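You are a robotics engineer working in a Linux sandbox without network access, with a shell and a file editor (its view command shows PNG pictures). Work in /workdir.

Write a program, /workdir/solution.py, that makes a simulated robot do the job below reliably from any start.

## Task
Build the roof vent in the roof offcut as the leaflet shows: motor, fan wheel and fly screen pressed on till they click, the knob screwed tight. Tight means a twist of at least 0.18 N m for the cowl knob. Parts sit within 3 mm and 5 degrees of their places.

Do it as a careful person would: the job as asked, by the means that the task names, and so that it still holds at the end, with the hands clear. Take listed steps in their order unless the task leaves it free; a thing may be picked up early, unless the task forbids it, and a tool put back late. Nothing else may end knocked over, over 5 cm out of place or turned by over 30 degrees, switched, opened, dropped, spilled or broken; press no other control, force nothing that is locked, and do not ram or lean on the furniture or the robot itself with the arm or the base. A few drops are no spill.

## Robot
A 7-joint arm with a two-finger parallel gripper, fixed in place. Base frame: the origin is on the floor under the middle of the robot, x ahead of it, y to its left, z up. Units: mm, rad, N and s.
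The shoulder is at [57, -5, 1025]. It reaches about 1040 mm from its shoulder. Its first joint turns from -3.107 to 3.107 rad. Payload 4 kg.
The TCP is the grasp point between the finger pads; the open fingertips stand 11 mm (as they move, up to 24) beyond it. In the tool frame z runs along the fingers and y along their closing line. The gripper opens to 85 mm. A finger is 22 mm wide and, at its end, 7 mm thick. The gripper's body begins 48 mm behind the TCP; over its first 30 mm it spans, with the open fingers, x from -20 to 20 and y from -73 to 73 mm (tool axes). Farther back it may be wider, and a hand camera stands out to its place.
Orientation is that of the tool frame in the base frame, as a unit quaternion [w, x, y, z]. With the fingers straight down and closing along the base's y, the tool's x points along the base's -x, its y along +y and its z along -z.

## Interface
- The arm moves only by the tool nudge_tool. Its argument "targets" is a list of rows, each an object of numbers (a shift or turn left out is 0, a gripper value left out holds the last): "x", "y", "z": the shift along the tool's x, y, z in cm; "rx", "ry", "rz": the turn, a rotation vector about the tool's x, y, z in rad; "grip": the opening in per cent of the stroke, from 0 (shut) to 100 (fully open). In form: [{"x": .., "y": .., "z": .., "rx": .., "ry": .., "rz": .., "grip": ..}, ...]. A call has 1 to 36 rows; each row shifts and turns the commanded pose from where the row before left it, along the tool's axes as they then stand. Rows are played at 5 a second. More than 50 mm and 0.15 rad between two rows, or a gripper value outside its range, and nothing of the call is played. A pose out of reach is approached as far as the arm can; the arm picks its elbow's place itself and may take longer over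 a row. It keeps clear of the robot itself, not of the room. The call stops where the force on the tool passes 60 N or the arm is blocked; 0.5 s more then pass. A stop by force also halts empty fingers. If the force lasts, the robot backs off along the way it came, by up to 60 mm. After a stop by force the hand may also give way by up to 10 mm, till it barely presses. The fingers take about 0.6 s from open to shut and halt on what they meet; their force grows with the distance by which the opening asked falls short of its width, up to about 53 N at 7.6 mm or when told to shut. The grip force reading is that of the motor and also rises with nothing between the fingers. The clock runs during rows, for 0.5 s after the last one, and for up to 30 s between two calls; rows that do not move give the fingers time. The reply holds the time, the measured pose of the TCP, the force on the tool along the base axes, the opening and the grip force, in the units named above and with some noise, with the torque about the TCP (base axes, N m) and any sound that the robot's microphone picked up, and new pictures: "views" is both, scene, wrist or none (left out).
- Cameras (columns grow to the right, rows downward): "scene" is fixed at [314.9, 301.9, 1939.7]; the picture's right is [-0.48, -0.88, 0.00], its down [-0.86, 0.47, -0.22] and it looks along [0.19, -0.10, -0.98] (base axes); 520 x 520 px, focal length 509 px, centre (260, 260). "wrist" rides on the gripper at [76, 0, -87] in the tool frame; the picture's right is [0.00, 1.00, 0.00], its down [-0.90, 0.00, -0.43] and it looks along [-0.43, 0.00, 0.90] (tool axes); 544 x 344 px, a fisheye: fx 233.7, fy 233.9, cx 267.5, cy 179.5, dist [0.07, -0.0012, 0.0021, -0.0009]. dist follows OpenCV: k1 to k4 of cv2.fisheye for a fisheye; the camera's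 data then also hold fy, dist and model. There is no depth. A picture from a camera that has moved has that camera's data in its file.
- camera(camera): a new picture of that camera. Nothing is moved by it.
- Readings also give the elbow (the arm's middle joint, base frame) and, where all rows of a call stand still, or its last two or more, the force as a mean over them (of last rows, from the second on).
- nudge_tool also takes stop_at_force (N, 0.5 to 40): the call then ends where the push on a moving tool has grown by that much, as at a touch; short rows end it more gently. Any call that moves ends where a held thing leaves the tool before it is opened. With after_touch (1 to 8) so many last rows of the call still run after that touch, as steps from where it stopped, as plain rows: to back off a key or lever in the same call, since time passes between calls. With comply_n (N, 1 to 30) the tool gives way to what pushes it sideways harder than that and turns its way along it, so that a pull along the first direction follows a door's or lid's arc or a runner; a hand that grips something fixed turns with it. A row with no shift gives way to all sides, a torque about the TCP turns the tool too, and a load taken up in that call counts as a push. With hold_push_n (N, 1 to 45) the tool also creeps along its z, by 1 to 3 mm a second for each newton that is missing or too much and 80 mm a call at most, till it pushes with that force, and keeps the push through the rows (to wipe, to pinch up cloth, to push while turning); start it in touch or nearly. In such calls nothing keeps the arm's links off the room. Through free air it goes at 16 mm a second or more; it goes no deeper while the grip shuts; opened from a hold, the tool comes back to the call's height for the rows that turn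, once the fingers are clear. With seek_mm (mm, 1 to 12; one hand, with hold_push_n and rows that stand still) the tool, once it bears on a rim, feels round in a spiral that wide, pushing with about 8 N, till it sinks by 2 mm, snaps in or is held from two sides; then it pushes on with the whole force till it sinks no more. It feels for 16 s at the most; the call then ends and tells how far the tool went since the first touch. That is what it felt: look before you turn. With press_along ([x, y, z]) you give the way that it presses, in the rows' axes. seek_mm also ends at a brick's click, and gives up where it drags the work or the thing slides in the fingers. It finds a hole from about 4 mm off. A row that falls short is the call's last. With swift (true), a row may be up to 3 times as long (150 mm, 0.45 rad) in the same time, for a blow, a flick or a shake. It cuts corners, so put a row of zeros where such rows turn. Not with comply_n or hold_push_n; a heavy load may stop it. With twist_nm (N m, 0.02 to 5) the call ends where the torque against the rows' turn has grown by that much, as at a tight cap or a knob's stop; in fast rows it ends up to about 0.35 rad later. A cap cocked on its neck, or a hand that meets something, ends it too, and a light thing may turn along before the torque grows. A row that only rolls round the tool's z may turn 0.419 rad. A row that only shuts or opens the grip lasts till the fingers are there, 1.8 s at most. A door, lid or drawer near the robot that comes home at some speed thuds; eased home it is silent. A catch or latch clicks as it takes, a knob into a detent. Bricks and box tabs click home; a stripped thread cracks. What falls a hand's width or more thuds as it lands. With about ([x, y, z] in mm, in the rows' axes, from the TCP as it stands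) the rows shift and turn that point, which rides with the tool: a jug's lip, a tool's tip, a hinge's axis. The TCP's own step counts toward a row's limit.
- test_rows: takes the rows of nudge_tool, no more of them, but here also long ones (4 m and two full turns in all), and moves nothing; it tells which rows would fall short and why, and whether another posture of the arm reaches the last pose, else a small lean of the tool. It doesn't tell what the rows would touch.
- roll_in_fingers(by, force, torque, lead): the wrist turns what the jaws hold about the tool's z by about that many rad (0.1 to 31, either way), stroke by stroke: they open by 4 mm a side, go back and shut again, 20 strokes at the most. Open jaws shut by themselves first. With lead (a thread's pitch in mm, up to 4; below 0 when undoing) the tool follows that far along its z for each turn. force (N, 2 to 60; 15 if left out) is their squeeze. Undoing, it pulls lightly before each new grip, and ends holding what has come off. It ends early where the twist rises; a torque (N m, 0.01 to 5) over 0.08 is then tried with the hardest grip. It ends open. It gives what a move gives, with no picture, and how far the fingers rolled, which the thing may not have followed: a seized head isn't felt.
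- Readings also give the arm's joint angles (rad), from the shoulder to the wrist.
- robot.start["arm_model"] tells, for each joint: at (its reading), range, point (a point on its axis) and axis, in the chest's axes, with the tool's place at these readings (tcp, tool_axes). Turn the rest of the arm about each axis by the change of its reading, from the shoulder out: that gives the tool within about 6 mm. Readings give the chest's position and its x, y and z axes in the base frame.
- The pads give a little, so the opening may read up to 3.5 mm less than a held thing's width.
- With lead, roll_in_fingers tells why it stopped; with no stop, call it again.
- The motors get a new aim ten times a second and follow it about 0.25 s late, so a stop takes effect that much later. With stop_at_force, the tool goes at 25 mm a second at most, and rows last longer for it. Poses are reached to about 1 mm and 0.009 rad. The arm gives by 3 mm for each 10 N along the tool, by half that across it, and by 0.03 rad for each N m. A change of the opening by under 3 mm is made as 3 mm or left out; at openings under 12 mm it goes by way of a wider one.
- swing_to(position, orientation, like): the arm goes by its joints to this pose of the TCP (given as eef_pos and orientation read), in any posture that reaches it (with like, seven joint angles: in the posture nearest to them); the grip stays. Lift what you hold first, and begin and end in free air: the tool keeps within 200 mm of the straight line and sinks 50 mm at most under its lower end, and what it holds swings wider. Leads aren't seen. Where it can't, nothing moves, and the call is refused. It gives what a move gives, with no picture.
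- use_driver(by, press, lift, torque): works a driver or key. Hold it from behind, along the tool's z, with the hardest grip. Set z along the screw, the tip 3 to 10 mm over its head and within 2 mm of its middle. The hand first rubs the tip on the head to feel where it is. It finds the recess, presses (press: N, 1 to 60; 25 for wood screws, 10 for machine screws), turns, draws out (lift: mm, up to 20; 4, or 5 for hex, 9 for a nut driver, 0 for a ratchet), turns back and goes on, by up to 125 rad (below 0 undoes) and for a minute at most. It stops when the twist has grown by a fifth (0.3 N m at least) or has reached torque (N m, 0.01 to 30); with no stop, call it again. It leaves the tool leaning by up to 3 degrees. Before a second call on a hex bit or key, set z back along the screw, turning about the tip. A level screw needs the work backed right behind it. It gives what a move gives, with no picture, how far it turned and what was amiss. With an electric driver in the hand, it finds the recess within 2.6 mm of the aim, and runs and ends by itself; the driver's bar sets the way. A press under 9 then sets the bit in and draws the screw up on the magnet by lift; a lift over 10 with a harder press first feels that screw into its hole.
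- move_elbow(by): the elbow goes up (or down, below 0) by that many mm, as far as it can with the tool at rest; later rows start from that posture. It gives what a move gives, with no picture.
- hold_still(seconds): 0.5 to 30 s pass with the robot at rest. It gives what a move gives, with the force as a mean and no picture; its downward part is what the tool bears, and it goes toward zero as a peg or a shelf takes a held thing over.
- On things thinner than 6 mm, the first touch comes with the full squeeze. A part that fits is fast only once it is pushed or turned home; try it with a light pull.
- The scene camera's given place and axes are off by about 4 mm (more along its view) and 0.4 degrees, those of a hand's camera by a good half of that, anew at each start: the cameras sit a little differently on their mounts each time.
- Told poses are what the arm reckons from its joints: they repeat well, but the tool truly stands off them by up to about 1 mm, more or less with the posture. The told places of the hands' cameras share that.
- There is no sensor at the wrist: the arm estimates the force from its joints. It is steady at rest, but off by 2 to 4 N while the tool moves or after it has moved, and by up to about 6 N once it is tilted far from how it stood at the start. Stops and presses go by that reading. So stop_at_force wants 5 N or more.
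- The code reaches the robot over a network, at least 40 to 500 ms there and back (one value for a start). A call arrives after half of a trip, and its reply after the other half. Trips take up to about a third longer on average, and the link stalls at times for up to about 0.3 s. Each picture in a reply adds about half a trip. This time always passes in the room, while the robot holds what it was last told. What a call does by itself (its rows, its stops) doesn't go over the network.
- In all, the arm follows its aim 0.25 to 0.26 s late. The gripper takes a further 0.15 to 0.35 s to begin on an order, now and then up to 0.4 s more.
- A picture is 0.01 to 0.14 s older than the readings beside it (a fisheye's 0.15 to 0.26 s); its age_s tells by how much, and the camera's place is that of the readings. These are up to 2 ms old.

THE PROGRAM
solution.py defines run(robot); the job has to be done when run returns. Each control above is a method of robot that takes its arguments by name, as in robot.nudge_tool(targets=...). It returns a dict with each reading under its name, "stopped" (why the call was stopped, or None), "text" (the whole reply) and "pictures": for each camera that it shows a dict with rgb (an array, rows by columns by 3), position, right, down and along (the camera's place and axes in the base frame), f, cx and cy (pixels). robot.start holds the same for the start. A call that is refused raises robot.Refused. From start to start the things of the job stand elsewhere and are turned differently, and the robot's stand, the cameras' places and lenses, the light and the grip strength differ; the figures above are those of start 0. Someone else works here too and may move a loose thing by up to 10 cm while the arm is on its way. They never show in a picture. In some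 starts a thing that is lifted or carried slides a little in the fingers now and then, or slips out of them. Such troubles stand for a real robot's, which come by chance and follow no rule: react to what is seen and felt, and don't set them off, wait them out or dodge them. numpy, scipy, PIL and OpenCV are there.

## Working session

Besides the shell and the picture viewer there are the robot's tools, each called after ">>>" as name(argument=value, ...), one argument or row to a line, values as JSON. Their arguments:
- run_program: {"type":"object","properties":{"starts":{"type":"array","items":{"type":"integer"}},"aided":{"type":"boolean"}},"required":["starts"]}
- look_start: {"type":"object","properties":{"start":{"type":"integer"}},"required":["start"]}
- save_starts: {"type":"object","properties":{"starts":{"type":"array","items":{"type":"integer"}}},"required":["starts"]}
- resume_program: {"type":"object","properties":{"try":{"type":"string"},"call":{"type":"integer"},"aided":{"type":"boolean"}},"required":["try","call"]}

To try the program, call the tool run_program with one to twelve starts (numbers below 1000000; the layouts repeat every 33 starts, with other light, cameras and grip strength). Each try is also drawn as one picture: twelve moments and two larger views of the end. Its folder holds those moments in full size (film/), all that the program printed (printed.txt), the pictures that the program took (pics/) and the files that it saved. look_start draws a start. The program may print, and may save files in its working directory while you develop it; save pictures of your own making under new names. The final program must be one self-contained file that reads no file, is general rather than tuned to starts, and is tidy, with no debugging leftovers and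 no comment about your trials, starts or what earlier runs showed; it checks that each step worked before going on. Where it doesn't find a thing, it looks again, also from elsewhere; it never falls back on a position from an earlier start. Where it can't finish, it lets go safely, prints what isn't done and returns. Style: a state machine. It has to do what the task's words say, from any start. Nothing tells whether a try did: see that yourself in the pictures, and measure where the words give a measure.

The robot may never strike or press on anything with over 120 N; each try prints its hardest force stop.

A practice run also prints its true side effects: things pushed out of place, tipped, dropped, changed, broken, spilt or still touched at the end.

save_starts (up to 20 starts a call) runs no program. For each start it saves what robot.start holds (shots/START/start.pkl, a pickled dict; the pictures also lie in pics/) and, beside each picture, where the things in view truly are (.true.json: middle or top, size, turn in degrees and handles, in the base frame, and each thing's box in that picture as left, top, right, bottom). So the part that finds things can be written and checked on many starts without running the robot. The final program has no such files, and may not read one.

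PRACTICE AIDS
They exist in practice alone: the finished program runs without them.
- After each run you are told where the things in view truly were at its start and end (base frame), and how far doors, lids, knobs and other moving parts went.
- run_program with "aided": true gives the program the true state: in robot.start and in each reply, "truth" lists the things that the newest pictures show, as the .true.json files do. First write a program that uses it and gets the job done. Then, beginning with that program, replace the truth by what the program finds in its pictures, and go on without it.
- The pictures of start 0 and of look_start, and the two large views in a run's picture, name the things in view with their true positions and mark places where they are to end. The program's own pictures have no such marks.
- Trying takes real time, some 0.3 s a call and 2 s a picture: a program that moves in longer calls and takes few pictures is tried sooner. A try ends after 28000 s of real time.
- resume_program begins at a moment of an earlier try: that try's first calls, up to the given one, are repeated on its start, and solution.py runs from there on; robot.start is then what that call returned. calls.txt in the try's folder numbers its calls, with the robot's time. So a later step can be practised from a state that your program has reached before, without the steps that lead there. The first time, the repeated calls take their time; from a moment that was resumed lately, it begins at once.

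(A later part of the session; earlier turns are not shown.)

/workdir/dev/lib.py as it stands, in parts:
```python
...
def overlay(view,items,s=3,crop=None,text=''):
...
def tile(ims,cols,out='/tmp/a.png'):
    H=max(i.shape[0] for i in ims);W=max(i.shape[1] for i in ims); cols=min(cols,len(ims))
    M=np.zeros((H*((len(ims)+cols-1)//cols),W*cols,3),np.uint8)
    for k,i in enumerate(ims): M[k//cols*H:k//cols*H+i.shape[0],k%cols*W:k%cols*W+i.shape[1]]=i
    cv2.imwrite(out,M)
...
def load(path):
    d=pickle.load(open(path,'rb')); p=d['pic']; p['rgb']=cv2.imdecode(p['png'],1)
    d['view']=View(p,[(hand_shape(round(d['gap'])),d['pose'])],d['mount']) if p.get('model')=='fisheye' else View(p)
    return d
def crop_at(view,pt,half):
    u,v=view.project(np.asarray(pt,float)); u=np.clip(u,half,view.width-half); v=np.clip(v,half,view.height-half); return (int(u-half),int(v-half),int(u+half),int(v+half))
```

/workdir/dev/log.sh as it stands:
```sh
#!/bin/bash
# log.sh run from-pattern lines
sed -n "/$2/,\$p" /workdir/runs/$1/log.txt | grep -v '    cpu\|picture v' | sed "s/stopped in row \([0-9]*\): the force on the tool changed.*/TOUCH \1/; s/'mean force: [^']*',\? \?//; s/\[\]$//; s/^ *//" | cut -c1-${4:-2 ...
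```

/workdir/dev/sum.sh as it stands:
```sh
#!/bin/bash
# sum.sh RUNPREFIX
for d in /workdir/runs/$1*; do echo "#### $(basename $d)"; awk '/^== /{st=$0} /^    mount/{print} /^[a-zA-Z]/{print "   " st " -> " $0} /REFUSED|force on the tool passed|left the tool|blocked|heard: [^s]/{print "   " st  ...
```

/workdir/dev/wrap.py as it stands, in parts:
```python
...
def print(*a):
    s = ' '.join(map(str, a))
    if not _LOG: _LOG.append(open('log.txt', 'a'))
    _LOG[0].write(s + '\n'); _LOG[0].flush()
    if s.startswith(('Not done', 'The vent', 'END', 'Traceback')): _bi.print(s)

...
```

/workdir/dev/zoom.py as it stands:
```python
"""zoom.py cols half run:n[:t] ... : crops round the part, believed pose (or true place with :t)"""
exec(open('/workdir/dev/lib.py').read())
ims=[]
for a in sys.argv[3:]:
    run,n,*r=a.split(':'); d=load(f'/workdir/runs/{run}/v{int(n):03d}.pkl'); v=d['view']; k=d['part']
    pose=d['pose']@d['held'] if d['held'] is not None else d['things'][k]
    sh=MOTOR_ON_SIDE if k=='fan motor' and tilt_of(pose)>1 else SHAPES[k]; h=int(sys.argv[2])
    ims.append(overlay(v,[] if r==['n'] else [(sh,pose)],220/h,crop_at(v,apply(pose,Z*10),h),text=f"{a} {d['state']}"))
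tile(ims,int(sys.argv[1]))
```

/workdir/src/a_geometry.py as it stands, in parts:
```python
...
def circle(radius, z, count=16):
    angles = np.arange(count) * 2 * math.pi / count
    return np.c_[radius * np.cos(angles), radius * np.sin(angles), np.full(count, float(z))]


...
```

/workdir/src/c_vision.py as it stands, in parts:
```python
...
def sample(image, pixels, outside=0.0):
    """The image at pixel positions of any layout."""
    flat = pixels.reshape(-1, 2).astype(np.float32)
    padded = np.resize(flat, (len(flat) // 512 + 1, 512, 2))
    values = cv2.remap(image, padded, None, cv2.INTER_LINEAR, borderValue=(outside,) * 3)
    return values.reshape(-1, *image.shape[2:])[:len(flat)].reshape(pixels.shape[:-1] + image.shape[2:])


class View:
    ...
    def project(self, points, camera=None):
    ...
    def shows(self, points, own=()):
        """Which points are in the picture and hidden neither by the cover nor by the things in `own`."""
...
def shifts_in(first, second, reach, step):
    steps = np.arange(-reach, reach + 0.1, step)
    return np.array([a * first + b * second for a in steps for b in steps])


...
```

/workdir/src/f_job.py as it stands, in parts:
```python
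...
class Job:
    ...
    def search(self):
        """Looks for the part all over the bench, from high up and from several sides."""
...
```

```bash
cd /workdir; for r in 118 119 120 121 122 123; do dev/sum.sh 024_start$r 200 | head -24; done
```

```text
#### 024_start118
    mount [ 0.33  2.53 -2.31] [-1.63  1.3   1.19] level 850.4561259639822
   == carry vent body t139 call 57 -> INJECT vent body at row 13 of 14
   == carry vent body t139 call 57 -> vent body: it slipped out of the fingers
   == locate vent body t150 call 61 -> vent body: it does not lie where it was looked for
   == locate vent body t150 call 61 -> FOUND v021 SEARCH nothing | true ([564.0, 101.0, 908.0], 0)
   == search vent body t165 call 68 -> vent body: it was not found on the bench
   == search vent body t165 call 68 -> FOUND v027 LOCATE c[722.3 704.6 876.3] yaw -0.0 tilt 0.0 | true [564.0, 101.0, 908.0] yaw 180.0 tilt 0 err [158.3 603.6 -31.7]
   == locate vent body t209 call 78 -> vent body: it does not lie where it was looked for
   == locate vent body t209 call 78 -> FOUND v030 SEARCH nothing | true ([564.0, 101.0, 908.0], 0)
   == search vent body t229 call 85 -> vent body: it was not found on the bench
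   == search vent body t229 call 85 -> FOUND v036 LOCATE c[722.3 703.6 876.3] yaw 0.0 tilt 0.0 | true [564.0, 101.0, 908.0] yaw 180.0 tilt 0 err [158.3 602.6 -31.7]
   == locate vent body t273 call 95 -> vent body: it does not lie where it was looked for
   == locate vent body t273 call 95 -> FOUND v039 SEARCH nothing | true ([564.0, 101.0, 908.0], 0)
   == search vent body t296 call 103 -> vent body: it was not found on the bench
   == search vent body t296 call 103 -> FOUND v045 LOCATE c[757.2 360.1 876.3] yaw 16.0 tilt 0.0 | true [564.0, 101.0, 908.0] yaw 180.0 tilt 0 err [193.2 259.1 -31.7]
   == locate vent body t337 call 113 -> vent body: it does not lie where it was looked for
   == locate vent body t337 call 113 -> FOUND v048 SEARCH nothing | true ([564.0, 101.0, 908.0], 0)
   == search vent body t357 call 120 -> vent body: it was not found on the bench
   == search vent body t357 call 120 -> FOUND v054 LOCATE c[774.1 368.6 876.3] yaw 0.7 tilt 0.0 | true [564.0, 101.0, 908.0] yaw 180.0 tilt 0 err [210.1 267.6 -31.7]
   == locate vent body t399 call 130 -> vent body: it does not lie where it was looked for
   == locate vent body t399 call 130 -> FOUND v057 SEARCH nothing | true ([564.0, 101.0, 908.0], 0)
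   == search vent body t419 call 137 -> vent body: it was not found on the bench
   == search vent body t419 call 137 -> FOUND v063 LOCATE c[774.  367.1 876.3] yaw 0.5 tilt 0.0 | true [564.0, 101.0, 908.0] yaw 180.0 tilt 0 err [210.  266.1 -31.7]
#### 024_start119
    mount [-0.91 -2.53 -7.81] [-5.99  0.95 -1.99] level 849.7523785711497
   == carry square seal t80 call 34 -> INJECT square seal at row 13 of 17
   == carry square seal t80 call 34 -> square seal: it slipped out of the fingers
   == locate square seal t89 call 38 -> FOUND v014 APPROACH c[579.5 226.9 893.5] yaw 19.0 tilt 0.0 | true [580.0, 227.0, 894.0] yaw 109.0 tilt 0 err [-0.5 -0.1 -0.5]
   == align fan motor t257 call 128 -> INJECT fan motor at row 3 of 5
   == align fan motor t257 call 128 -> fan motor: it slipped out of the fingers
   == locate fan motor t271 call 135 -> FOUND v041 APPROACH c[595.4 313.1 870.8] yaw 0.0 tilt 0.0 | true [597.0, 312.0, 871.0] yaw 139.0 tilt 0 err [-1.6  1.1 -0.2]
   == carry fly screen t454 call 232 -> INJECT fly screen at row 9 of 16
   == carry fly screen t454 call 232 -> fly screen: it slipped out of the fingers
   == locate fly screen t464 call 236 -> fly screen: it does not lie where it was looked for
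   == locate fly screen t464 call 236 -> FOUND v064 SEARCH nothing | true ([567.0, 92.0, 949.0], 29)
   == search fly screen t478 call 243 -> fly screen: it was not found on the bench
   == search fly screen t478 call 243 -> FOUND v070 LOCATE c[ 950.4 -252.1  885.8] yaw 0.0 tilt 0.0 | true [567.0, 92.0, 949.0] yaw -68.0 tilt 29 err [ 383.4 -344.1  -63.2]
   == locate fly screen t505 call 253 -> FOUND v073 APPROACH c[567.2  93.3 948.2] yaw -0.4 tilt 27.1 | true [567.0, 92.0, 949.0] yaw -68.0 tilt 29 err [ 0.2  1.3 -0.8]
   == press fly screen t566 call 283 :: [297] t586 nudge 5  p[613.8, 148.5, 978.4] F[0.4, 0.2, 0.7] gap 34.4 q[0.0, 0.7, -0.5, 1.1, 0.3, 1.4, -0.2] stopped in row 5: the held thing left the tool; the 
   == align vent cowl t615 call 315 -> INJECT vent cowl at row 2 of 4
   == align vent cowl t615 call 315 -> vent cowl: it slipped out of the fingers
   == locate vent cowl t622 call 320 -> FOUND v089 NEXT_PART c[615.7 148.8 966.3] yaw 0.0 tilt 0.0 | true [615.0, 150.0, 967.0] yaw 115.0 tilt 0 err [ 0.7 -1.2 -0.7]
   == carry cowl knob t662 call 339 -> INJECT cowl knob at row 18 of 19
   == carry cowl knob t662 call 339 :: [340] t667 nudge 21  p[615.8, 149.4, 1034.0] F[-0.1, 0.8, 1.8] gap 36.4 q[0.1, 0.7, -0.5, 0.9, 0.3, 1.6, -0.3]  ['mean force: [0.03, 0.82, 1.73]', 'heard: thud']
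   == carry cowl knob t662 call 339 -> cowl knob: it slipped out of the fingers
   == locate cowl knob t672 call 343 -> cowl knob: it does not lie where it was looked for
   == locate cowl knob t672 call 343 -> FOUND v096 SEARCH nothing | true ([708.0, 602.0, 866.0], 90)
#### 024_start120
    mount [ 0.93 -0.76  1.83] [-5.14  3.76 -4.8 ] level 850.2648085309603
   == inspect square seal t113 call 48 -> square seal: it is not in its place
   == locate square seal t117 call 51 -> FOUND v018 APPROACH c[666.2 147.5 894. ] yaw -0.0 tilt 0.0 | true [666.0, 148.0, 894.0] yaw 180.0 tilt 0 err [ 0.2 -0.5  0. ]
   == carry fan motor t280 call 146 -> INJECT fan motor at row 7 of 10
   == carry fan motor t280 call 146 -> fan motor: it slipped out of the fingers
   == locate fan motor t288 call 150 -> FOUND v045 APPROACH c[699.5 113.1 908.6] yaw -56.2 tilt 90.0 | true [673.0, 184.0, 914.0] yaw 128.0 tilt 43 err [ 26.5 -70.9  -5.4]
   == approach fan motor t301 call 157 -> fan motor: it is not where it was
   == locate fan motor t336 call 160 -> FOUND v049 APPROACH c[669.3 150.5 910.7] yaw -0.8 tilt 37.4 | true [673.0, 184.0, 914.0] yaw 128.0 tilt 43 err [ -3.7 -33.5  -3.3]
   == approach fan motor t350 call 167 -> fan motor: it is not where it was
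   == locate fan motor t385 call 170 -> FOUND v053 APPROACH c[693.1 112.  918.1] yaw -66.1 tilt 78.6 | true [673.0, 184.0, 914.0] yaw 128.0 tilt 43 err [ 20.1 -72.    4.1]
   == approach fan motor t398 call 177 -> fan motor: it is not where it was
   == locate fan motor t434 call 180 -> FOUND v057 APPROACH c[786.5 222.6 867. ] yaw 5.2 tilt 94.5 | true [673.0, 184.0, 914.0] yaw 128.0 tilt 43 err [113.5  38.6 -47. ]
   == approach fan motor t447 call 187 -> fan motor: no grasp has room and is in reach
   == locate fan motor t482 call 190 -> FOUND v061 APPROACH c[791.9 216.5 871.3] yaw 23.0 tilt 89.8 | true [673.0, 184.0, 914.0] yaw 128.0 tilt 43 err [118.9  32.5 -42.7]
   == approach fan motor t500 call 197 -> fan motor: it is not where it was
   == locate fan motor t537 call 200 -> FOUND v065 APPROACH c[787.2 224.8 869.9] yaw 27.4 tilt 93.9 | true [673.0, 184.0, 914.0] yaw 128.0 tilt 43 err [114.2  40.8 -44.1]
   == approach fan motor t551 call 207 -> fan motor: it is not where it was
   == locate fan motor t586 call 210 -> FOUND v069 APPROACH c[789.6 219.3 868.9] yaw 19.2 tilt 93.9 | true [673.0, 184.0, 914.0] yaw 128.0 tilt 43 err [116.6  35.3 -45.1]
   == approach fan motor t600 call 217 -> fan motor: no grasp has room and is in reach
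   == locate fan motor t635 call 220 -> FOUND v073 APPROACH c[673.4 183.8 914.8] yaw -3.1 tilt 39.6 | true [673.0, 184.0, 914.0] yaw 128.0 tilt 43 err [ 0.4 -0.2  0.8]
   == approach fan motor t653 call 227 -> fan motor: no grasp has room and is in reach
   == locate fan motor t688 call 230 -> FOUND v077 APPROACH c[746.9 108.6 901.8] yaw -178.5 tilt 100.7 | true [673.0, 184.0, 914.0] yaw 128.0 tilt 43 err [ 73.9 -75.4 -12.2]
   == approach fan motor t704 call 237 -> fan motor: it is not where it was
#### 024_start121
    mount [ 1.86 -2.8   3.57] [-2.43  3.29  2.04] level 849.6685642369733
   == align vent body t122 call 60 -> INJECT vent body at row 0 of 2
   == align vent body t122 call 60 -> vent body: it slipped out of the fingers
   == locate vent body t129 call 65 -> vent body: it does not lie where it was looked for
   == locate vent body t129 call 65 -> FOUND v022 SEARCH nothing | true ([615.0, 200.0, 908.0], 0)
   == search vent body t142 call 72 -> vent body: it was not found on the bench
   == search vent body t142 call 72 -> FOUND v028 LOCATE c[823.1 467.5 875.5] yaw 92.0 tilt 0.0 | true [615.0, 200.0, 908.0] yaw 90.0 tilt 0 err [208.1 267.5 -32.5]
   == locate vent body t182 call 82 -> vent body: it does not lie where it was looked for
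   == locate vent body t182 call 82 -> FOUND v031 SEARCH nothing | true ([615.0, 200.0, 908.0], 0)
   == search vent body t198 call 89 -> vent body: it was not found on the bench
   == search vent body t198 call 89 -> FOUND v037 LOCATE c[823.1 466.6 875.5] yaw 3.2 tilt 0.0 | true [615.0, 200.0, 908.0] yaw 90.0 tilt 0 err [208.1 266.6 -32.5]
   == locate vent body t237 call 99 -> vent body: it does not lie where it was looked for
   == locate vent body t237 call 99 -> FOUND v040 SEARCH nothing | true ([615.0, 200.0, 908.0], 0)
   == search vent body t253 call 106 -> vent body: it was not found on the bench
   == search vent body t253 call 106 -> FOUND v046 LOCATE c[823.4 464.5 875.5] yaw 81.4 tilt 0.0 | true [615.0, 200.0, 908.0] yaw 90.0 tilt 0 err [208.4 264.5 -32.5]
   == locate vent body t294 call 116 -> vent body: it does not lie where it was looked for
   == locate vent body t294 call 116 -> FOUND v049 SEARCH nothing | true ([615.0, 200.0, 908.0], 0)
   == search vent body t310 call 123 -> vent body: it was not found on the bench
   == search vent body t310 call 123 -> FOUND v055 LOCATE c[822.6 469.8 875.5] yaw 92.0 tilt 0.0 | true [615.0, 200.0, 908.0] yaw 90.0 tilt 0 err [207.6 269.8 -32.5]
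   == locate vent body t352 call 133 -> vent body: it does not lie where it was looked for
   == locate vent body t352 call 133 -> FOUND v058 SEARCH nothing | true ([615.0, 200.0, 908.0], 0)
   == search vent body t368 call 140 -> vent body: it was not found on the bench
   == search vent body t368 call 140 -> FOUND v064 LOCATE c[457.6 288.  875.5] yaw 63.6 tilt 0.0 | true [615.0, 200.0, 908.0] yaw 90.0 tilt 0 err [-157.4   88.   -32.5]
#### 024_start122
    mount [-0.72 -1.37 -1.76] [-4.13  1.52 -1.41] level 850.1590532199801
   == carry vent body t122 call 61 -> INJECT vent body at row 6 of 15
   == carry vent body t122 call 61 -> vent body: it slipped out of the fingers
   == locate vent body t129 call 65 -> FOUND v022 APPROACH c[661.3 292.1 887.1] yaw 42.4 tilt 9.2 | true [661.0, 292.0, 887.0] yaw 133.0 tilt 9 err [0.3 0.1 0.1]
   == align vent body t188 call 86 -> vent body: it sits badly in the fingers
   == locate vent body t197 call 91 -> vent body: it does not lie where it was looked for
   == locate vent body t197 call 91 -> FOUND v030 SEARCH nothing | true ([610.0, 324.0, 892.0], 17)
   == search vent body t211 call 98 -> FOUND v036 LOCATE c[616.6 319.3 876. ] yaw -2.6 tilt 0.0 | true [610.0, 324.0, 892.0] yaw 87.0 tilt 17 err [  6.6  -4.7 -16. ]
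   == locate vent body t248 call 108 -> vent body: it does not lie where it was looked for
   == locate vent body t248 call 108 -> FOUND v039 SEARCH nothing | true ([610.0, 324.0, 892.0], 17)
   == search vent body t266 call 115 -> vent body: it was not found on the bench
   == search vent body t266 call 115 -> FOUND v045 LOCATE c[616.5 319.4 876. ] yaw -2.4 tilt 0.0 | true [610.0, 324.0, 892.0] yaw 87.0 tilt 17 err [  6.5  -4.6 -16. ]
   == locate vent body t305 call 125 -> vent body: it does not lie where it was looked for
   == locate vent body t305 call 125 -> FOUND v048 SEARCH nothing | true ([610.0, 324.0, 892.0], 17)
   == search vent body t324 call 132 -> vent body: it was not found on the bench
   == search vent body t324 call 132 -> FOUND v054 LOCATE c[616.4 319.4 876. ] yaw -2.8 tilt 0.0 | true [610.0, 324.0, 892.0] yaw 87.0 tilt 17 err [  6.4  -4.6 -16. ]
   == locate vent body t368 call 142 -> vent body: it does not lie where it was looked for
   == locate vent body t368 call 142 -> FOUND v057 SEARCH nothing | true ([610.0, 324.0, 892.0], 17)
   == search vent body t387 call 149 -> vent body: it was not found on the bench
   == search vent body t387 call 149 -> FOUND v063 LOCATE c[616.5 319.6 876. ] yaw -2.4 tilt 0.0 | true [610.0, 324.0, 892.0] yaw 87.0 tilt 17 err [  6.5  -4.4 -16. ]
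   == locate vent body t432 call 159 -> vent body: it does not lie where it was looked for
   == locate vent body t432 call 159 -> FOUND v066 SEARCH nothing | true ([610.0, 324.0, 892.0], 17)
   == search vent body t453 call 167 -> vent body: it was not found on the bench
#### 024_start123
    mount [-0.66 -3.13  2.59] [-5.33  3.92 -1.33] level 849.7670155320131
   == carry fan wheel t290 call 138 -> INJECT fan wheel at row 5 of 15
   == carry fan wheel t290 call 138 -> fan wheel: it slipped out of the fingers
   == locate fan wheel t298 call 142 -> FOUND v041 APPROACH c[521.   -2.5 868.1] yaw 14.2 tilt 12.4 | true [520.0, -3.0, 868.0] yaw 14.0 tilt 13 err [1.  0.5 0.1]
   == align fly screen t420 call 206 -> INJECT fly screen at row 2 of 3
   == align fly screen t420 call 206 -> fly screen: it slipped out of the fingers
   == locate fly screen t436 call 213 -> FOUND v057 APPROACH c[532.2 388.  885.8] yaw 0.0 tilt 0.0 | true [532.0, 387.0, 886.0] yaw 36.0 tilt 0 err [ 0.2  1.  -0.2]
   == press fly screen t499 call 243 :: [255] t518 nudge 5  p[615.2, 201.8, 978.8] F[-0.4, 1.7, -2.1] gap 32.0 q[0.2, 0.8, -0.3, 1.0, 0.2, 1.4, -0.1] stopped in row 5: the held thing left the tool; th
   == align vent cowl t553 call 273 -> INJECT vent cowl at row 2 of 4
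   == align vent cowl t553 call 273 -> vent cowl: it slipped out of the fingers
   == locate vent cowl t561 call 278 -> FOUND v073 NEXT_PART c[615.9 201.2 966.3] yaw -0.0 tilt 0.0 | true [615.0, 200.0, 967.0] yaw -46.0 tilt 0 err [ 0.9  1.2 -0.7]
   == carry cowl knob t605 call 298 -> INJECT cowl knob at row 6 of 12
   == carry cowl knob t605 call 298 -> cowl knob: it slipped out of the fingers
   == locate cowl knob t614 call 302 -> FOUND v080 APPROACH c[723.  130.2 884.6] yaw -1.4 tilt 75.5 | true [616.0, -12.0, 859.0] yaw -131.0 tilt 180 err [107.  142.2  25.6]
   == approach cowl knob t629 call 309 -> cowl knob: it is not where it was
   == locate cowl knob t666 call 312 -> FOUND v084 APPROACH c[727.9 104.6 862.3] yaw -170.1 tilt 99.9 | true [616.0, -12.0, 859.0] yaw -131.0 tilt 180 err [111.9 116.6   3.3]
   == approach cowl knob t684 call 319 -> cowl knob: no grasp has room and is in reach
   == locate cowl knob t720 call 322 -> FOUND v088 APPROACH c[617.6 -11.6 859. ] yaw 0.0 tilt 0.0 | true [616.0, -12.0, 859.0] yaw -131.0 tilt 180 err [1.6 0.4 0. ]
   == screw cowl knob t833 call 351 -> cowl knob: it is not on the stud
   == locate cowl knob t843 call 356 -> FOUND v097 APPROACH c[641.1 242.3 973.1] yaw 0.1 tilt 8.4 | true [641.0, 242.0, 977.0] yaw -84.0 tilt 169 err [ 0.1  0.3 -3.9]
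   == screw cowl knob t944 call 386 -> cowl knob: it is not on the stud
   == locate cowl knob t956 call 392 -> FOUND v106 APPROACH c[727.7 116.9 856.8] yaw -178.3 tilt 88.4 | true [653.0, 408.0, 859.0] yaw -79.0 tilt 180 err [  74.7 -291.1   -2.2]
   == approach cowl knob t972 call 399 -> cowl knob: no grasp has room and is in reach
```

```bash
cd /workdir; dev/log.sh 024_start114 '== align square' 34 220; echo; dev/log.sh 024_start120 '== align square' 34 220; echo; dev/log.sh 024_start117 '== survey' 30 200
```

```text
== align square seal t82 call 35
fit roof offcut sup 0.98/47 c[715.3 150.1 870.4] yaw 0.1 tilt 0.0 | true [715.0, 150.0, 870.0] yaw -90.0 tilt 0 err [0.3 0.1 0.4]
fit square seal sup 0.53/64 c[714.2 149.6 906.1] yaw 179.9 tilt 0.4 | true [713.0, 149.0, 900.0] yaw 0.0 tilt 2 err [1.2 0.6 6.1]
fit square seal sup 0.66/67 c[714.1 149.5 903.9] yaw 179.9 tilt 0.3 | true [713.0, 149.0, 900.0] yaw 0.0 tilt 2 err [1.1 0.5 3.9]
fit square seal sup 0.81/69 c[713.5 148.8 895. ] yaw 179.9 tilt 0.5 | true [713.0, 149.0, 900.0] yaw 0.0 tilt 2 err [ 0.5 -0.2 -5. ]
[37] t84 nudge 5  p[652.7, 151.1, 932.2] F[-0.5, -0.1, -1.3] gap 12.7 q[0.2, 0.8, -0.2, 1.0, 0.2, 1.4, 1.2]  
fit roof offcut sup 1.00/48 c[715.3 149.9 870.6] yaw 0.1 tilt 0.0 | true [715.0, 150.0, 870.0] yaw -90.0 tilt 0 err [ 0.3 -0.1  0.6]
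fit square seal sup 0.66/68 c[714.3 150.7 899.4] yaw -179.5 tilt 0.4 | true [714.0, 151.0, 904.0] yaw 0.0 tilt 3 err [ 0.3 -0.3 -4.6]
fit square seal sup 0.96/68 c[714.4 150.8 900.5] yaw -179.5 tilt 0.9 | true [714.0, 151.0, 904.0] yaw 0.0 tilt 3 err [ 0.4 -0.2 -3.5]
fit square seal sup 0.94/68 c[714.4 150.8 900.8] yaw -179.5 tilt 0.7 | true [714.0, 151.0, 904.0] yaw 0.0 tilt 3 err [ 0.4 -0.2 -3.2]
[39] t86 nudge 5  p[654.7, 149.9, 933.3] F[-0.3, 0.5, -0.4] gap 12.7 q[0.2, 0.9, -0.2, 0.9, 0.2, 1.4, 1.2]  
fit roof offcut sup 0.83/47 c[716.2 149.4 873.1] yaw 0.1 tilt 0.0 | true [715.0, 150.0, 870.0] yaw -90.0 tilt 0 err [ 1.2 -0.6  3.1]
fit square seal sup 0.54/70 c[716.2 149.6 900.8] yaw -179.9 tilt 0.2 | true [716.0, 149.0, 905.0] yaw 0.0 tilt 4 err [ 0.2  0.6 -4.2]
fit square seal sup 0.94/70 c[716.1 149.4 898.2] yaw 180.0 tilt 0.2 | true [716.0, 149.0, 905.0] yaw 0.0 tilt 4 err [ 0.1  0.4 -6.8]
fit square seal sup 0.94/71 c[716.1 149.4 897.7] yaw 180.0 tilt 0.7 | true [716.0, 149.0, 905.0] yaw 0.0 tilt 4 err [ 0.1  0.4 -7.3]
[41] t89 nudge 4  p[654.7, 149.9, 932.2] F[-0.7, 0.7, 0.1] gap 12.7 q[0.2, 0.9, -0.2, 0.9, 0.2, 1.4, 1.2]  
== set_down square seal t89 call 41
[42] t90 nudge 5 {'stop_at_force': 6} p[655.5, 150.4, 924.1] F[-1.8, 0.5, 2.6] gap 12.7 q[0.2, 0.9, -0.2, 0.9, 0.2, 1.4, 1.2]  
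[43] t91 nudge 1 {'stop_at_force': 9} p[655.3, 149.3, 922.6] F[-1.3, 0.9, 1.9] gap 12.7 q[0.2, 0.9, -0.2, 0.9, 0.2, 1.4, 1.2]  
[44] t109 nudge 5 {'hold_push_n': 10, 'seek_mm': 4} p[656.0, 150.0, 916.4] F[-1.0, -3.0, 8.5] gap 13.3 q[0.2, 0.9, -0.2, 0.9, 0.2, 1.4, 1.2]  ['the tool went since the first touch: [1.1, 0.4, -2.2]']
[45] t110 nudge 5 {'hold_push_n': 2} p[655.6, 151.9, 916.5] F[-0.4, 0.7, 1.6] gap 13.3 q[0.2, 0.9, -0.2, 0.9, 0.2, 1.4, 1.2]  
[46] t111 nudge 1 g25  p[655.6, 151.7, 916.4] F[0.5, 0.8, 0.8] gap 24.8 q[0.2, 0.9, -0.2, 0.9, 0.2, 1.4, 1.2]  
[47] t113 nudge 4  p[656.2, 151.8, 931.0] F[0.4, 1.6, 0.0] gap 24.8 q[0.2, 0.9, -0.2, 0.9, 0.2, 1.4, 1.2]  
== inspect square seal t113 call 47
[48] t114 nudge 1 g60  p[656.2, 151.9, 930.9] F[0.5, 1.8, -0.3] gap 59.5 q[0.2, 0.9, -0.2, 0.9, 0.2, 1.4, 1.2]  
[49] t118 nudge 17  p[715.7, 149.5, 956.5] F[-1.7, 0.6, 1.0] gap 59.5 q[0.2, 1.0, 0.0, 0.5, -0.0, 1.6, 0.0]  
fit roof offcut sup 1.00/42 c[715.  149.8 870.5] yaw 0.1 tilt 0.0 | true [715.0, 150.0, 870.0] yaw -90.0 tilt 0 err [-0.  -0.2  0.5]
fit square seal sup 0.98/90 c[717.5 151.  894.2] yaw -180.0 tilt 0.0 | true [717.0, 151.0, 894.0] yaw 0.0 tilt 0 err [0.5 0.  0.2]
fit square seal sup 0.97/90 c[717.5 151.  894.5] yaw -179.9 tilt 0.0 | true [717.0, 151.0, 894.0] yaw 0.0 tilt 0 err [ 0.5 -0.   0.5]
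square seal: it is not in its place
== locate square seal t118 call 50
[51] t120 nudge 1 g85  p[715.7, 149.5, 956.7] F[-1.6, 0.4, 0.9] gap 85.2 q[0.2, 1.0, 0.0, 0.5, -0.0, 1.6, 0.0]  
[52] t124 nudge 16  p[716.0, 149.7, 990.4] F[-1.0, 0.5, -0.3] gap 85.2 q[0.2, 1.0, -0.1, 0.4, 0.1, 1.7, 1.3]  
[54] t128 nudge 16  p[716.4, 149.8, 990.6] F[1.2, -0.5, 0.6] gap 85.2 q[0.2, 1.0, 0.0, 0.4, -0.0, 1.7, 0.0]  

== align square seal t81 call 35
fit roof offcut sup 1.00/47 c[664.9 150.  870.5] yaw 0.1 tilt 0.0 | true [665.0, 150.0, 870.0] yaw -90.0 tilt 0 err [-0.1 -0.   0.5]
fit square seal sup 0.74/65 c[664.  149.3 904. ] yaw 0.1 tilt 0.1 | true [663.0, 149.0, 899.0] yaw 180.0 tilt 2 err [1.  0.3 5. ]
fit square seal sup 0.80/66 c[663.9 149.  902.7] yaw 0.2 tilt 0.7 | true [663.0, 149.0, 899.0] yaw 180.0 tilt 2 err [ 0.9 -0.   3.7]
fit square seal sup 0.77/64 c[666.4 148.2 914.6] yaw 0.1 tilt 0.4 | true [663.0, 149.0, 899.0] yaw 180.0 tilt 2 err [ 3.4 -0.8 15.6]
[37] t84 nudge 5  p[664.7, 211.9, 921.3] F[-0.3, -0.9, 0.9] gap 12.9 q[0.3, 0.9, -0.0, 0.8, 0.0, 1.4, -0.4]  
fit roof offcut sup 1.00/46 c[665.  149.7 870.6] yaw 0.1 tilt 0.0 | true [665.0, 150.0, 870.0] yaw -90.0 tilt 0 err [-0.  -0.3  0.6]
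fit square seal sup 0.65/66 c[664.4 149.1 900.1] yaw 0.5 tilt 0.3 | true [664.0, 150.0, 895.0] yaw 180.0 tilt 1 err [ 0.4 -0.9  5.1]
fit square seal sup 0.67/67 c[664.3 149.1 899.7] yaw 0.5 tilt 0.7 | true [664.0, 150.0, 895.0] yaw 180.0 tilt 1 err [ 0.3 -0.9  4.7]
fit square seal sup 0.84/67 c[663.5 149.3 893.2] yaw 0.2 tilt 0.6 | true [664.0, 150.0, 895.0] yaw 180.0 tilt 1 err [-0.5 -0.7 -1.8]
[39] t86 nudge 6  p[666.7, 212.4, 928.6] F[-0.2, -0.6, -0.9] gap 12.9 q[0.3, 0.9, -0.0, 0.8, 0.0, 1.4, -0.3]  
fit roof offcut sup 1.00/47 c[664.9 149.7 870.1] yaw 0.1 tilt 0.0 | true [665.0, 150.0, 870.0] yaw -90.0 tilt 0 err [-0.1 -0.3  0.1]
fit square seal sup 0.85/67 c[665.2 150.2 899.6] yaw 0.3 tilt 0.2 | true [666.0, 151.0, 902.0] yaw 180.0 tilt 2 err [-0.8 -0.8 -2.4]
fit square seal sup 0.84/67 c[665.2 150.3 899.9] yaw 0.2 tilt 0.5 | true [666.0, 151.0, 902.0] yaw 180.0 tilt 2 err [-0.8 -0.7 -2.1]
fit square seal sup 0.85/67 c[665.2 150.3 899.9] yaw 0.2 tilt 0.4 | true [666.0, 151.0, 902.0] yaw 180.0 tilt 2 err [-0.8 -0.7 -2.1]
[41] t88 nudge 4  p[666.4, 211.7, 926.5] F[-0.4, -0.5, -0.7] gap 12.9 q[0.3, 0.9, -0.0, 0.8, 0.0, 1.4, -0.4]  
[42] t90 nudge 4  p[666.5, 211.8, 925.6] F[-0.1, -1.5, -0.7] gap 12.9 q[0.3, 0.9, -0.0, 0.8, 0.0, 1.4, -0.3]  
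== set_down square seal t90 call 42
[43] t91 nudge 5 {'stop_at_force': 6} p[667.2, 212.6, 919.0] F[-2.3, -1.3, 4.1] gap 12.9 q[0.3, 0.9, -0.0, 0.8, 0.0, 1.4, -0.4]  
[44] t92 nudge 2 {'stop_at_force': 9} p[667.2, 212.6, 919.0] F[-0.4, -0.3, 8.4] gap 12.9 q[0.3, 0.9, -0.0, 0.8, 0.0, 1.4, -0.3]  
[45] t109 nudge 5 {'hold_push_n': 10, 'seek_mm': 4} p[667.2, 212.3, 917.6] F[0.7, 2.7, 5.7] gap 12.9 q[0.3, 0.9, -0.0, 0.8, 0.0, 1.4, -0.3]  ['the tool went since the first touch: [0.1, -0.1, -1.3]']
[46] t111 nudge 5 {'hold_push_n': 2} p[666.8, 209.8, 917.5] F[-0.5, -0.8, -0.5] gap 12.9 q[0.3, 0.9, -0.0, 0.8, 0.0, 1.4, -0.3]  
[47] t112 nudge 1 g25  p[667.2, 209.1, 916.0] F[-0.2, 0.0, -1.3] gap 24.7 q[0.3, 0.9, -0.0, 0.8, 0.0, 1.4, -0.3]  
[48] t113 nudge 4  p[666.9, 208.9, 930.7] F[-1.4, -0.2, -1.3] gap 24.7 q[0.3, 0.9, -0.0, 0.8, 0.0, 1.4, -0.3]  
== inspect square seal t113 call 48
[49] t115 nudge 1 g60  p[666.8, 208.9, 930.6] F[-1.4, -0.2, -1.3] gap 59.7 q[0.3, 0.9, -0.0, 0.8, 0.0, 1.4, -0.3]  
[50] t117 nudge 8  p[664.6, 150.6, 956.9] F[0.3, -0.3, -1.1] gap 59.7 q[0.2, 0.8, -0.1, 0.9, 0.1, 1.4, -0.0]  
fit roof offcut sup 1.00/60 c[665.1 150.2 869.9] yaw 0.1 tilt 0.0 | true [665.0, 150.0, 870.0] yaw -90.0 tilt 0 err [ 0.1  0.2 -0.1]
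fit square seal sup 0.85/87 c[666.1 147.8 894. ] yaw -0.1 tilt 0.0 | true [666.0, 148.0, 894.0] yaw 180.0 tilt 0 err [ 0.1 -0.2  0. ]
fit square seal sup 0.84/88 c[666.2 147.8 894.1] yaw 0.0 tilt 0.2 | true [666.0, 148.0, 894.0] yaw 180.0 tilt 0 err [ 0.2 -0.2  0.1]
square seal: it is not in its place
== locate square seal t117 call 51
[52] t118 nudge 1 g85  p[664.5, 150.6, 956.8] F[0.3, -0.3, -1.2] gap 85.1 q[0.2, 0.8, -0.1, 0.9, 0.1, 1.4, -0.0]  
[53] t122 nudge 16  p[664.5, 149.6, 990.0] F[-0.6, -0.3, -1.3] gap 85.1 q[0.3, 0.8, 0.2, 0.8, -0.1, 1.5, -1.2]  

== survey  t10 call 3
[4] t14 nudge 15  p[338.2, 474.8, 1160.2] F[1.2, -0.7, -1.8] gap 85.1 q[0.9, 0.2, -0.2, 1.4, 0.1, 1.0, -0.1]  
thing roof offcut c[664.6 147.1 878.1] yaw -0.6 tilt 0.0
thing leaflet c[795.3 130.5 992.7] yaw 1.0 tilt 0.0
thing vent cowl c[ 737.4 -190.4  878.6] yaw 0.0 tilt 0.0 | true [741.0, -188.0, 870.0] yaw -176.0 tilt 0 err [-3.6 -2.4  8.6]
thing fly screen c[548.2 -72.8 894.1] yaw 0.0 tilt 0.0 | true [550.0, -72.0, 886.0] yaw 89.0 tilt 0 err [-1.8 -0.8  8.1]
thing fan wheel c[477.  178.3 869.1] yaw -4.6 tilt 0.0 | true [477.0, 179.0, 861.0] yaw -4.0 tilt 0 err [ 0.  -0.7  8.1]
thing square seal c[567.8 421.2 861.9] yaw -1.2 tilt 0.0 | true [565.0, 423.0, 854.0] yaw -1.0 tilt 0 err [ 2.8 -1.8  7.9]
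thing cowl knob c[ 506.8 -179.9  867.4] yaw 0.0 tilt 0.0 | true [510.0, -179.0, 859.0] yaw -117.0 tilt 0 err [-3.2 -0.9  8.4]
thing vent body c[788.4 474.4 884. ] yaw 71.1 tilt 0.0 | true [785.0, 478.0, 876.0] yaw -18.0 tilt 0 err [ 3.4 -3.6  8. ]
thing fan motor c[497.5  35.6 872.1] yaw -176.8 tilt 90.0 | true [499.0, 37.0, 864.0] yaw -178.0 tilt 90 err [-1.5 -1.4  8.1]
== calibrate  t14 call 6
[7] t35 nudge 27  p[664.7, 146.9, 1029.3] F[1.3, -0.2, 0.5] gap 85.1 q[0.3, 0.8, 0.3, 0.6, -0.2, 1.7, -1.6]  
fit roof offcut sup 0.37/110 c[668.  143.8 877.4] yaw 0.3 tilt 0.0 | true [665.0, 150.0, 870.0] yaw -90.0 tilt 0 err [ 3.  -6.2  7.4]
[9] t39 nudge 16  p[668.2, 143.8, 966.9] F[2.9, -1.4, -0.5] gap 85.1 q[0.3, 0.8, 0.1, 0.8, -0.1, 1.5, -0.4]  
[11] t43 nudge 15  p[668.8, 144.0, 1007.6] F[1.9, 0.2, -1.0] gap 85.1 q[0.2, 0.8, -0.1, 0.7, 0.1, 1.6, 0.6]  
[13] t47 nudge 16  p[666.8, 144.0, 967.1] F[0.8, 0.9, -0.7] gap 85.1 q[0.1, 0.9, -0.3, 0.8, 0.2, 1.5, 1.7]  
fit roof offcut sup 0.40/416 c[667.3 145.9 873.8] yaw 0.1 tilt 0.0 | true [665.0, 150.0, 870.0] yaw -90.0 tilt 0 err [ 2.3 -4.1  3.8]
setting up: the offcut was not seen well
mount [0. 0. 0.] [0. 0. 0.] level 858.1311551745947
== survey  t47 call 14
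[15] t54 nudge 28  p[528.8, -292.5, 1159.8] F[3.2, 1.0, -0.6] gap 85.1 q[-0.4, 0.2, 0.2, 1.4, -0.1, 1.1, 0.1]  
thing leaflet c[795.3 130.5 992.7] yaw 1.0 tilt 0.0
thing vent cowl c[ 737.4 -190.4  878.6] yaw 0.0 tilt 0.0 | true [741.0, -188.0, 870.0] yaw -176.0 tilt 0 err [-3.6 -2.4  8.6]
thing fly screen c[548.2 -72.8 894.1] yaw 0.0 tilt 0.0 | true [550.0, -72.0, 886.0] yaw 89.0 tilt 0 err [-1.8 -0.8  8.1]
thing fan wheel c[477.1 178.2 869.1] yaw -4.6 tilt 0.0 | true [477.0, 179.0, 861.0] yaw -4.0 tilt 0 err [ 0.1 -0.8  8.1]
thing square seal c[567.8 421.2 861.8] yaw -1.2 tilt 0.0 | true [565.0, 423.0, 854.0] yaw -1.0 tilt 0 err [ 2.8 -1.8  7.8]
thing cowl knob c[ 506.8 -179.9  867.3] yaw 0.0 tilt 0.0 | true [510.0, -179.0, 859.0] yaw -117.0 tilt 0 err [-3.2 -0.9  8.3]
thing vent body c[788.4 474.4 883.9] yaw 71.1 tilt 0.0 | true [785.0, 478.0, 876.0] yaw -18.0 tilt 0 err [ 3.4 -3.6  7.9]
thing fan motor c[497.5  35.8 872.1] yaw -177.7 tilt 90.0 | true [499.0, 37.0, 864.0] yaw -178.0 tilt 90 err [-1.5 -1.2  8.1]
```

```bash
cd /workdir; for d in runs/0*; do f=$d/log.txt; [ -f $f ] || f=$d/printed.txt; awk -v d=$(basename $d) '/^== /{st=$0} /INJECT/{inj=1} /slipped out/{ if(!inj) print d, st, "::", substr(prev,1,150); inj=0} {if ($0 ~ /nudge/) prev=$0}' $f; done | sed 's/  */ /g' | cut -c1-260; ls runs | wc -l
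```

```text
014_start0 == grasp fan motor t221 call 139 :: [143] t227 nudge 4 p[664.4, 199.4, 946.6] F[0.4, -0.1, -0.3] gap 4.7 q[0.5, 0.9, 0.5, 0.8, -0.5, 1.5, 0.2] stopped in row 4: the held thing lef
021_start50 == grasp fan motor t190 call 117 :: [120] t195 nudge 4 p[396.7, 217.3, 912.4] F[-0.7, -0.8, -1.0] gap 4.8 q[0.4, 0.4, -0.2, 1.9, 0.1, 0.9, -0.0] stopped in row 4: the held thing l
022_start100 == carry square seal t76 call 35 :: [36] t80 nudge 21 p[502.3, 322.3, 933.4] F[0.3, -1.2, 0.9] gap 0.0 q[0.7, 0.7, 0.1, 1.3, -0.0, 1.2, -0.5] stopped in row 17: the held thing lef
024_start114 == carry fan motor t909 call 339 :: [340] t912 nudge 20 p[541.1, 142.6, 905.9] F[-0.6, 0.4, 0.4] gap 0.0 q[0.4, 0.6, 0.1, 1.5, 0.0, 1.1, -1.8] stopped in row 8: the held thing lef
51
```

```bash
cd /workdir; python3 dev/zoom.py 4 45 024_start114:181:n 024_start114:182:n 024_start114:183:n 024_start114:184:n 024_start123:88:n 024_start123:89:n 024_start123:90:n 024_start123:91:n 2>&1 | tail -3; grep -n "picture v\|^==" runs/024_start123/log.txt | sed -n '/v088/,/v097/p' | tr '\n' ' ' | sed 's/  */ /g'
```

```text
    pose=d['pose']@d['held'] if d['held'] is not None else d['things'][k]
                                                           ~~~~~~~~~~~^^^
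KeyError: 'cowl knob'
651: [329] picture v088 wrist 654:== approach cowl knob t747 call 329 657: [332] picture v089 wrist 662:== reach cowl knob t783 call 332 664: [334] picture v090 wrist 668: [337] picture v091 wrist 671:== grasp cowl knob t791 call 337 675: [341] picture v092 wrist 680:== carry cowl knob t797 call 341 683:== align cowl knob t802 call 342 684: [343] picture v093 wrist 688: [345] picture v094 wrist 693:== set_down cowl knob t807 call 346 700:== screw cowl knob t833 call 351 708:== locate cowl knob t843 call 356 711: [359] picture v095 wrist 713: [361] picture v096 wrist 715: [363] picture v097 wrist 
```

```bash
cd /workdir; cat > dev/zt.py <<'E'
"""zt.py cols half run:n[:partword] ... : crops round the true place of the part"""
exec(open('/workdir/dev/lib.py').read())
ims=[]
for a in sys.argv[3:]:
    run,n,*r=a.split(':'); d=load(f'/workdir/runs/{run}/v{int(n):03d}.pkl'); v=d['view']; k=next(x for x in d['truth'] if r[0] in x) if r else d['part']
    t=d['truth'].get(k); c=t['centre'] if t else d['things'][k][:3,3]; h=int(sys.argv[2])
    ims.append(overlay(v,[],150/h,crop_at(v,c,h),text=f"{a[-9:]} {d['state']} {t and t['tilt']}"))
tile(ims,int(sys.argv[1]))
E
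python3 dev/zt.py 5 45 024_start123:{86,87,88,89,90,91,92,93,95,96} 024_start114:{179,180,181,182,183,184,185} 024_start112:{91,92,93}
```

```text
(no output)
```

View /tmp/a.png

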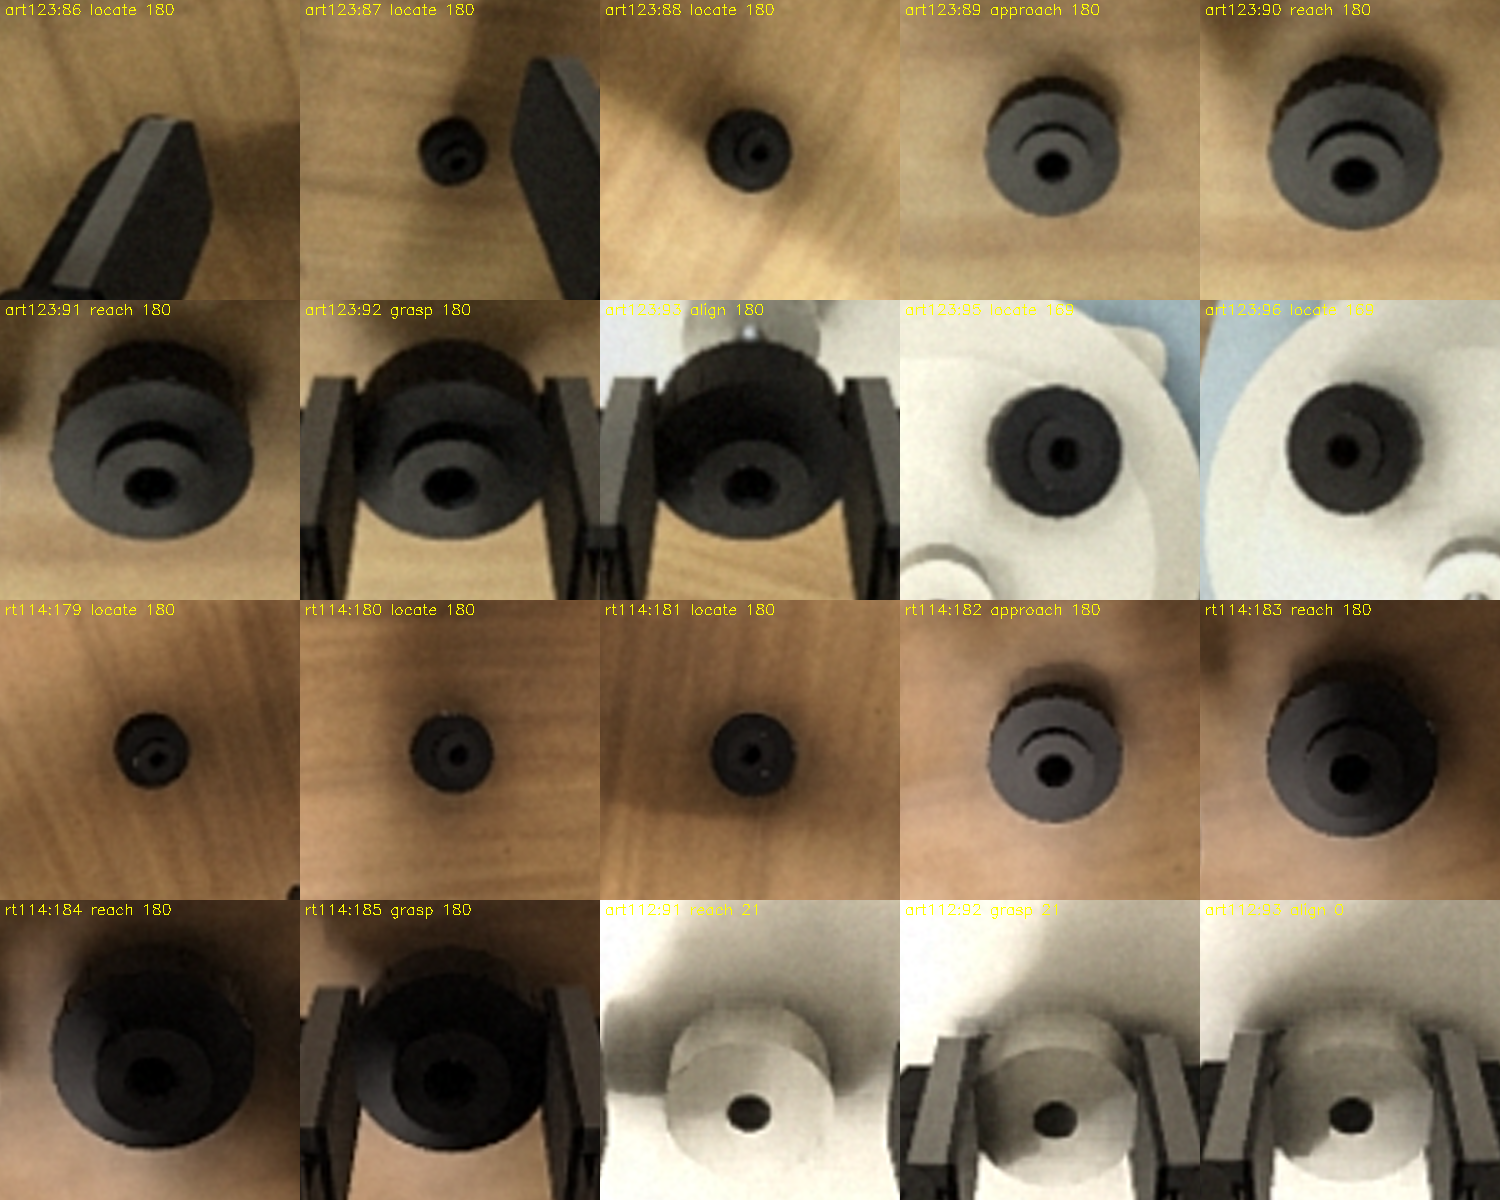

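```bash
cd /workdir; cat > /tmp/t1.py <<'E'
exec(open('/workdir/dev/lib.py').read())
import re
ims=[]
for f in sorted(glob.glob('runs/02[124]*/log.txt')+glob.glob('runs/02[12]*/printed.txt')):
    run=f.split('/')[1]; st=''
    for l in open(f):
        if l.startswith('== '): st=l
        m=re.search(r'picture (v\d+) wrist',l)
        if m and 'cowl knob' in st and st.split()[1] in('approach','locate'):
            try: d=load(f'runs/{run}/{m[1]}.pkl')
            except Exception: continue
            t=d['truth'].get('cowl knob'); v=d['view']
            if not t or 20<t['tilt']<160: continue
            top=np.array(t['centre'])+Z*9.25
            if not v.shows(top[None])[0]: continue
            g=np.log(v.image.mean(2)+8)
            best=-9
            for s in shifts_in(X,Y,2.0,1.0):
                c=sample(g,v.project(top+s+circle(1.2,0,6))).mean(); r=sample(g,v.project(top+s+circle(5.5,0,12)))
                best=max(best,np.percentile(r,25)-c)
            print(run,m[1],st.split()[1],t['tilt'],round(float(best),2), round(float(np.exp(r.mean())-8)))
            if t['tilt']<20 and len(ims)<20: ims.append(overlay(v,[],150/45,crop_at(v,t['centre'],45),text=f"{run[-4:]} {best:.2f}"))
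tile(ims,5)
E
python3 /tmp/t1.py | sort -k4,4n -k5,5n | awk '{printf "%s:%s:%s t%s %s (%s) | ", substr($1,10),$2,substr($3,1,3),$4,$5,$6}'
```

```text
14:v057:app t0 -0.06 (85) | 14:v057:app t0 -0.06 (85) | 102:v068:app t0 -0.05 (61) | 102:v068:app t0 -0.05 (61) | 45:v056:app t0 -0.04 (76) | 45:v056:app t0 -0.04 (76) | 45:v089:app t0 -0.04 (72) | 45:v089:app t0 -0.04 (72) | 104:v061:app t0 -0.04 (100) | 104:v061:app t0 -0.04 (100) | 45:v059:app t0 -0.03 (69) | 45:v059:app t0 -0.03 (69) | 45:v074:app t0 -0.03 (73) | 45:v074:app t0 -0.03 (73) | 45:v077:app t0 -0.03 (89) | 45:v077:app t0 -0.03 (89) | 45:v095:app t0 -0.03 (78) | 45:v095:app t0 -0.03 (78) | 110:v060:app t0 -0.03 (87) | 110:v060:app t0 -0.03 (87) | 111:v058:app t0 -0.03 (98) | 111:v058:app t0 -0.03 (98) | 112:v096:app t0 -0.03 (89) | 119:v090:app t0 -0.03 (94) | 119:v119:app t0 -0.03 (78) | 15:v104:app t0 -0.02 (58) | 15:v104:app t0 -0.02 (58) | 2:v057:app t0 -0.02 (80) | 2:v057:app t0 -0.02 (80) | 45:v068:app t0 -0.02 (84) | 45:v068:app t0 -0.02 (84) | 50:v070:app t0 -0.02 (43) | 50:v070:app t0 -0.02 (43) | 101:v055:app t0 -0.02 (95) | 101:v055:app t0 -0.02 (95) | 109:v060:app t0 -0.02 (63) | 109:v060:app t0 -0.02 (63) | 114:v175:app t0 -0.02 (63) | 123:v074:app t0 -0.02 (90) | 26:v054:app t0 -0.01 (76) | 26:v054:app t0 -0.01 (76) | 45:v065:app t0 -0.01 (85) | 45:v065:app t0 -0.01 (85) | 45:v071:app t0 -0.01 (82) | 45:v071:app t0 -0.01 (82) | 45:v080:app t0 -0.01 (82) | 45:v080:app t0 -0.01 (82) | 45:v092:app t0 -0.01 (77) | 45:v092:app t0 -0.01 (77) | 103:v060:app t0 -0.01 (104) | 103:v060:app t0 -0.01 (104) | 107:v055:app t0 -0.01 (72) | 107:v055:app t0 -0.01 (72) | 112:v113:app t0 -0.01 (65) | 45:v062:app t0 -0.0 (86) | 45:v062:app t0 -0.0 (86) | 45:v083:app t0 -0.0 (89) | 45:v083:app t0 -0.0 (89) | 105:v062:app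 t0 -0.0 (45) | 105:v062:app t0 -0.0 (45) | 106:v063:app t0 0.0 (86) | 106:v063:app t0 0.0 (86) | 108:v067:app t0 -0.0 (105) | 108:v067:app t0 -0.0 (105) | 109:v067:app t0 -0.0 (254) | 109:v067:app t0 -0.0 (254) | 45:v086:app t0 0.01 (80) | 45:v086:app t0 0.01 (80) | 123:v097:loc t169 1.28 (42) | 123:v095:loc t169 1.43 (41) | 123:v096:loc t169 1.54 (41) | 123:v098:app t169 1.79 (75) | 123:v128:loc t180 0.3 (34) | 123:v114:loc t180 0.31 (30) | 123:v136:loc t180 0.31 (36) | 123:v142:loc t180 0.33 (32) | 123:v118:loc t180 0.34 (31) | 123:v120:loc t180 0.34 (32) | 123:v126:loc t180 0.34 (32) | 123:v134:loc t180 0.34 (26) | 123:v146:loc t180 0.34 (31) | 123:v108:loc t180 0.42 (36) | 123:v078:loc t180 0.46 (19) | 123:v082:loc t180 0.51 (10) | 123:v125:loc t180 0.62 (30) | 123:v147:app t180 0.63 (37) | 123:v079:loc t180 0.64 (19) | 123:v113:loc t180 0.65 (28) | 123:v083:loc t180 0.66 (16) | 123:v121:loc t180 0.7 (28) | 123:v115:app t180 0.71 (35) | 123:v117:loc t180 0.75 (28) | 123:v129:loc t180 0.75 (28) | 123:v131:app t180 0.75 (37) | 123:v123:app t180 0.76 (37) | 123:v111:app t180 0.77 (33) | 123:v119:app t180 0.77 (34) | 123:v141:loc t180 0.79 (26) | 123:v143:app t180 0.79 (35) | 123:v107:app t180 0.8 (43) | 123:v109:loc t180 0.8 (26) | 123:v127:app t180 0.81 (34) | 123:v135:app t180 0.81 (32) | 123:v137:loc t180 0.83 (25) | 123:v145:loc t180 0.84 (29) | 123:v087:loc t180 0.86 (14) | 123:v133:loc t180 0.88 (31) | 123:v139:app t180 0.94 (32) | 114:v179:loc t180 1.03 (20) | 114:v180:loc t180 1.07 (21) | 123:v084:loc t180 1.07 (19) | 123:v088:loc t180 1.14 (25) | 123:v080:loc t180 1.16 (24) | 114:v181:loc t180 1.21 (21) | 123:v105:loc t180 1.37 (32) | 114:v182:app t180 2.15 (51) | 123:v089:app t180 2.18 (62) | 
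```

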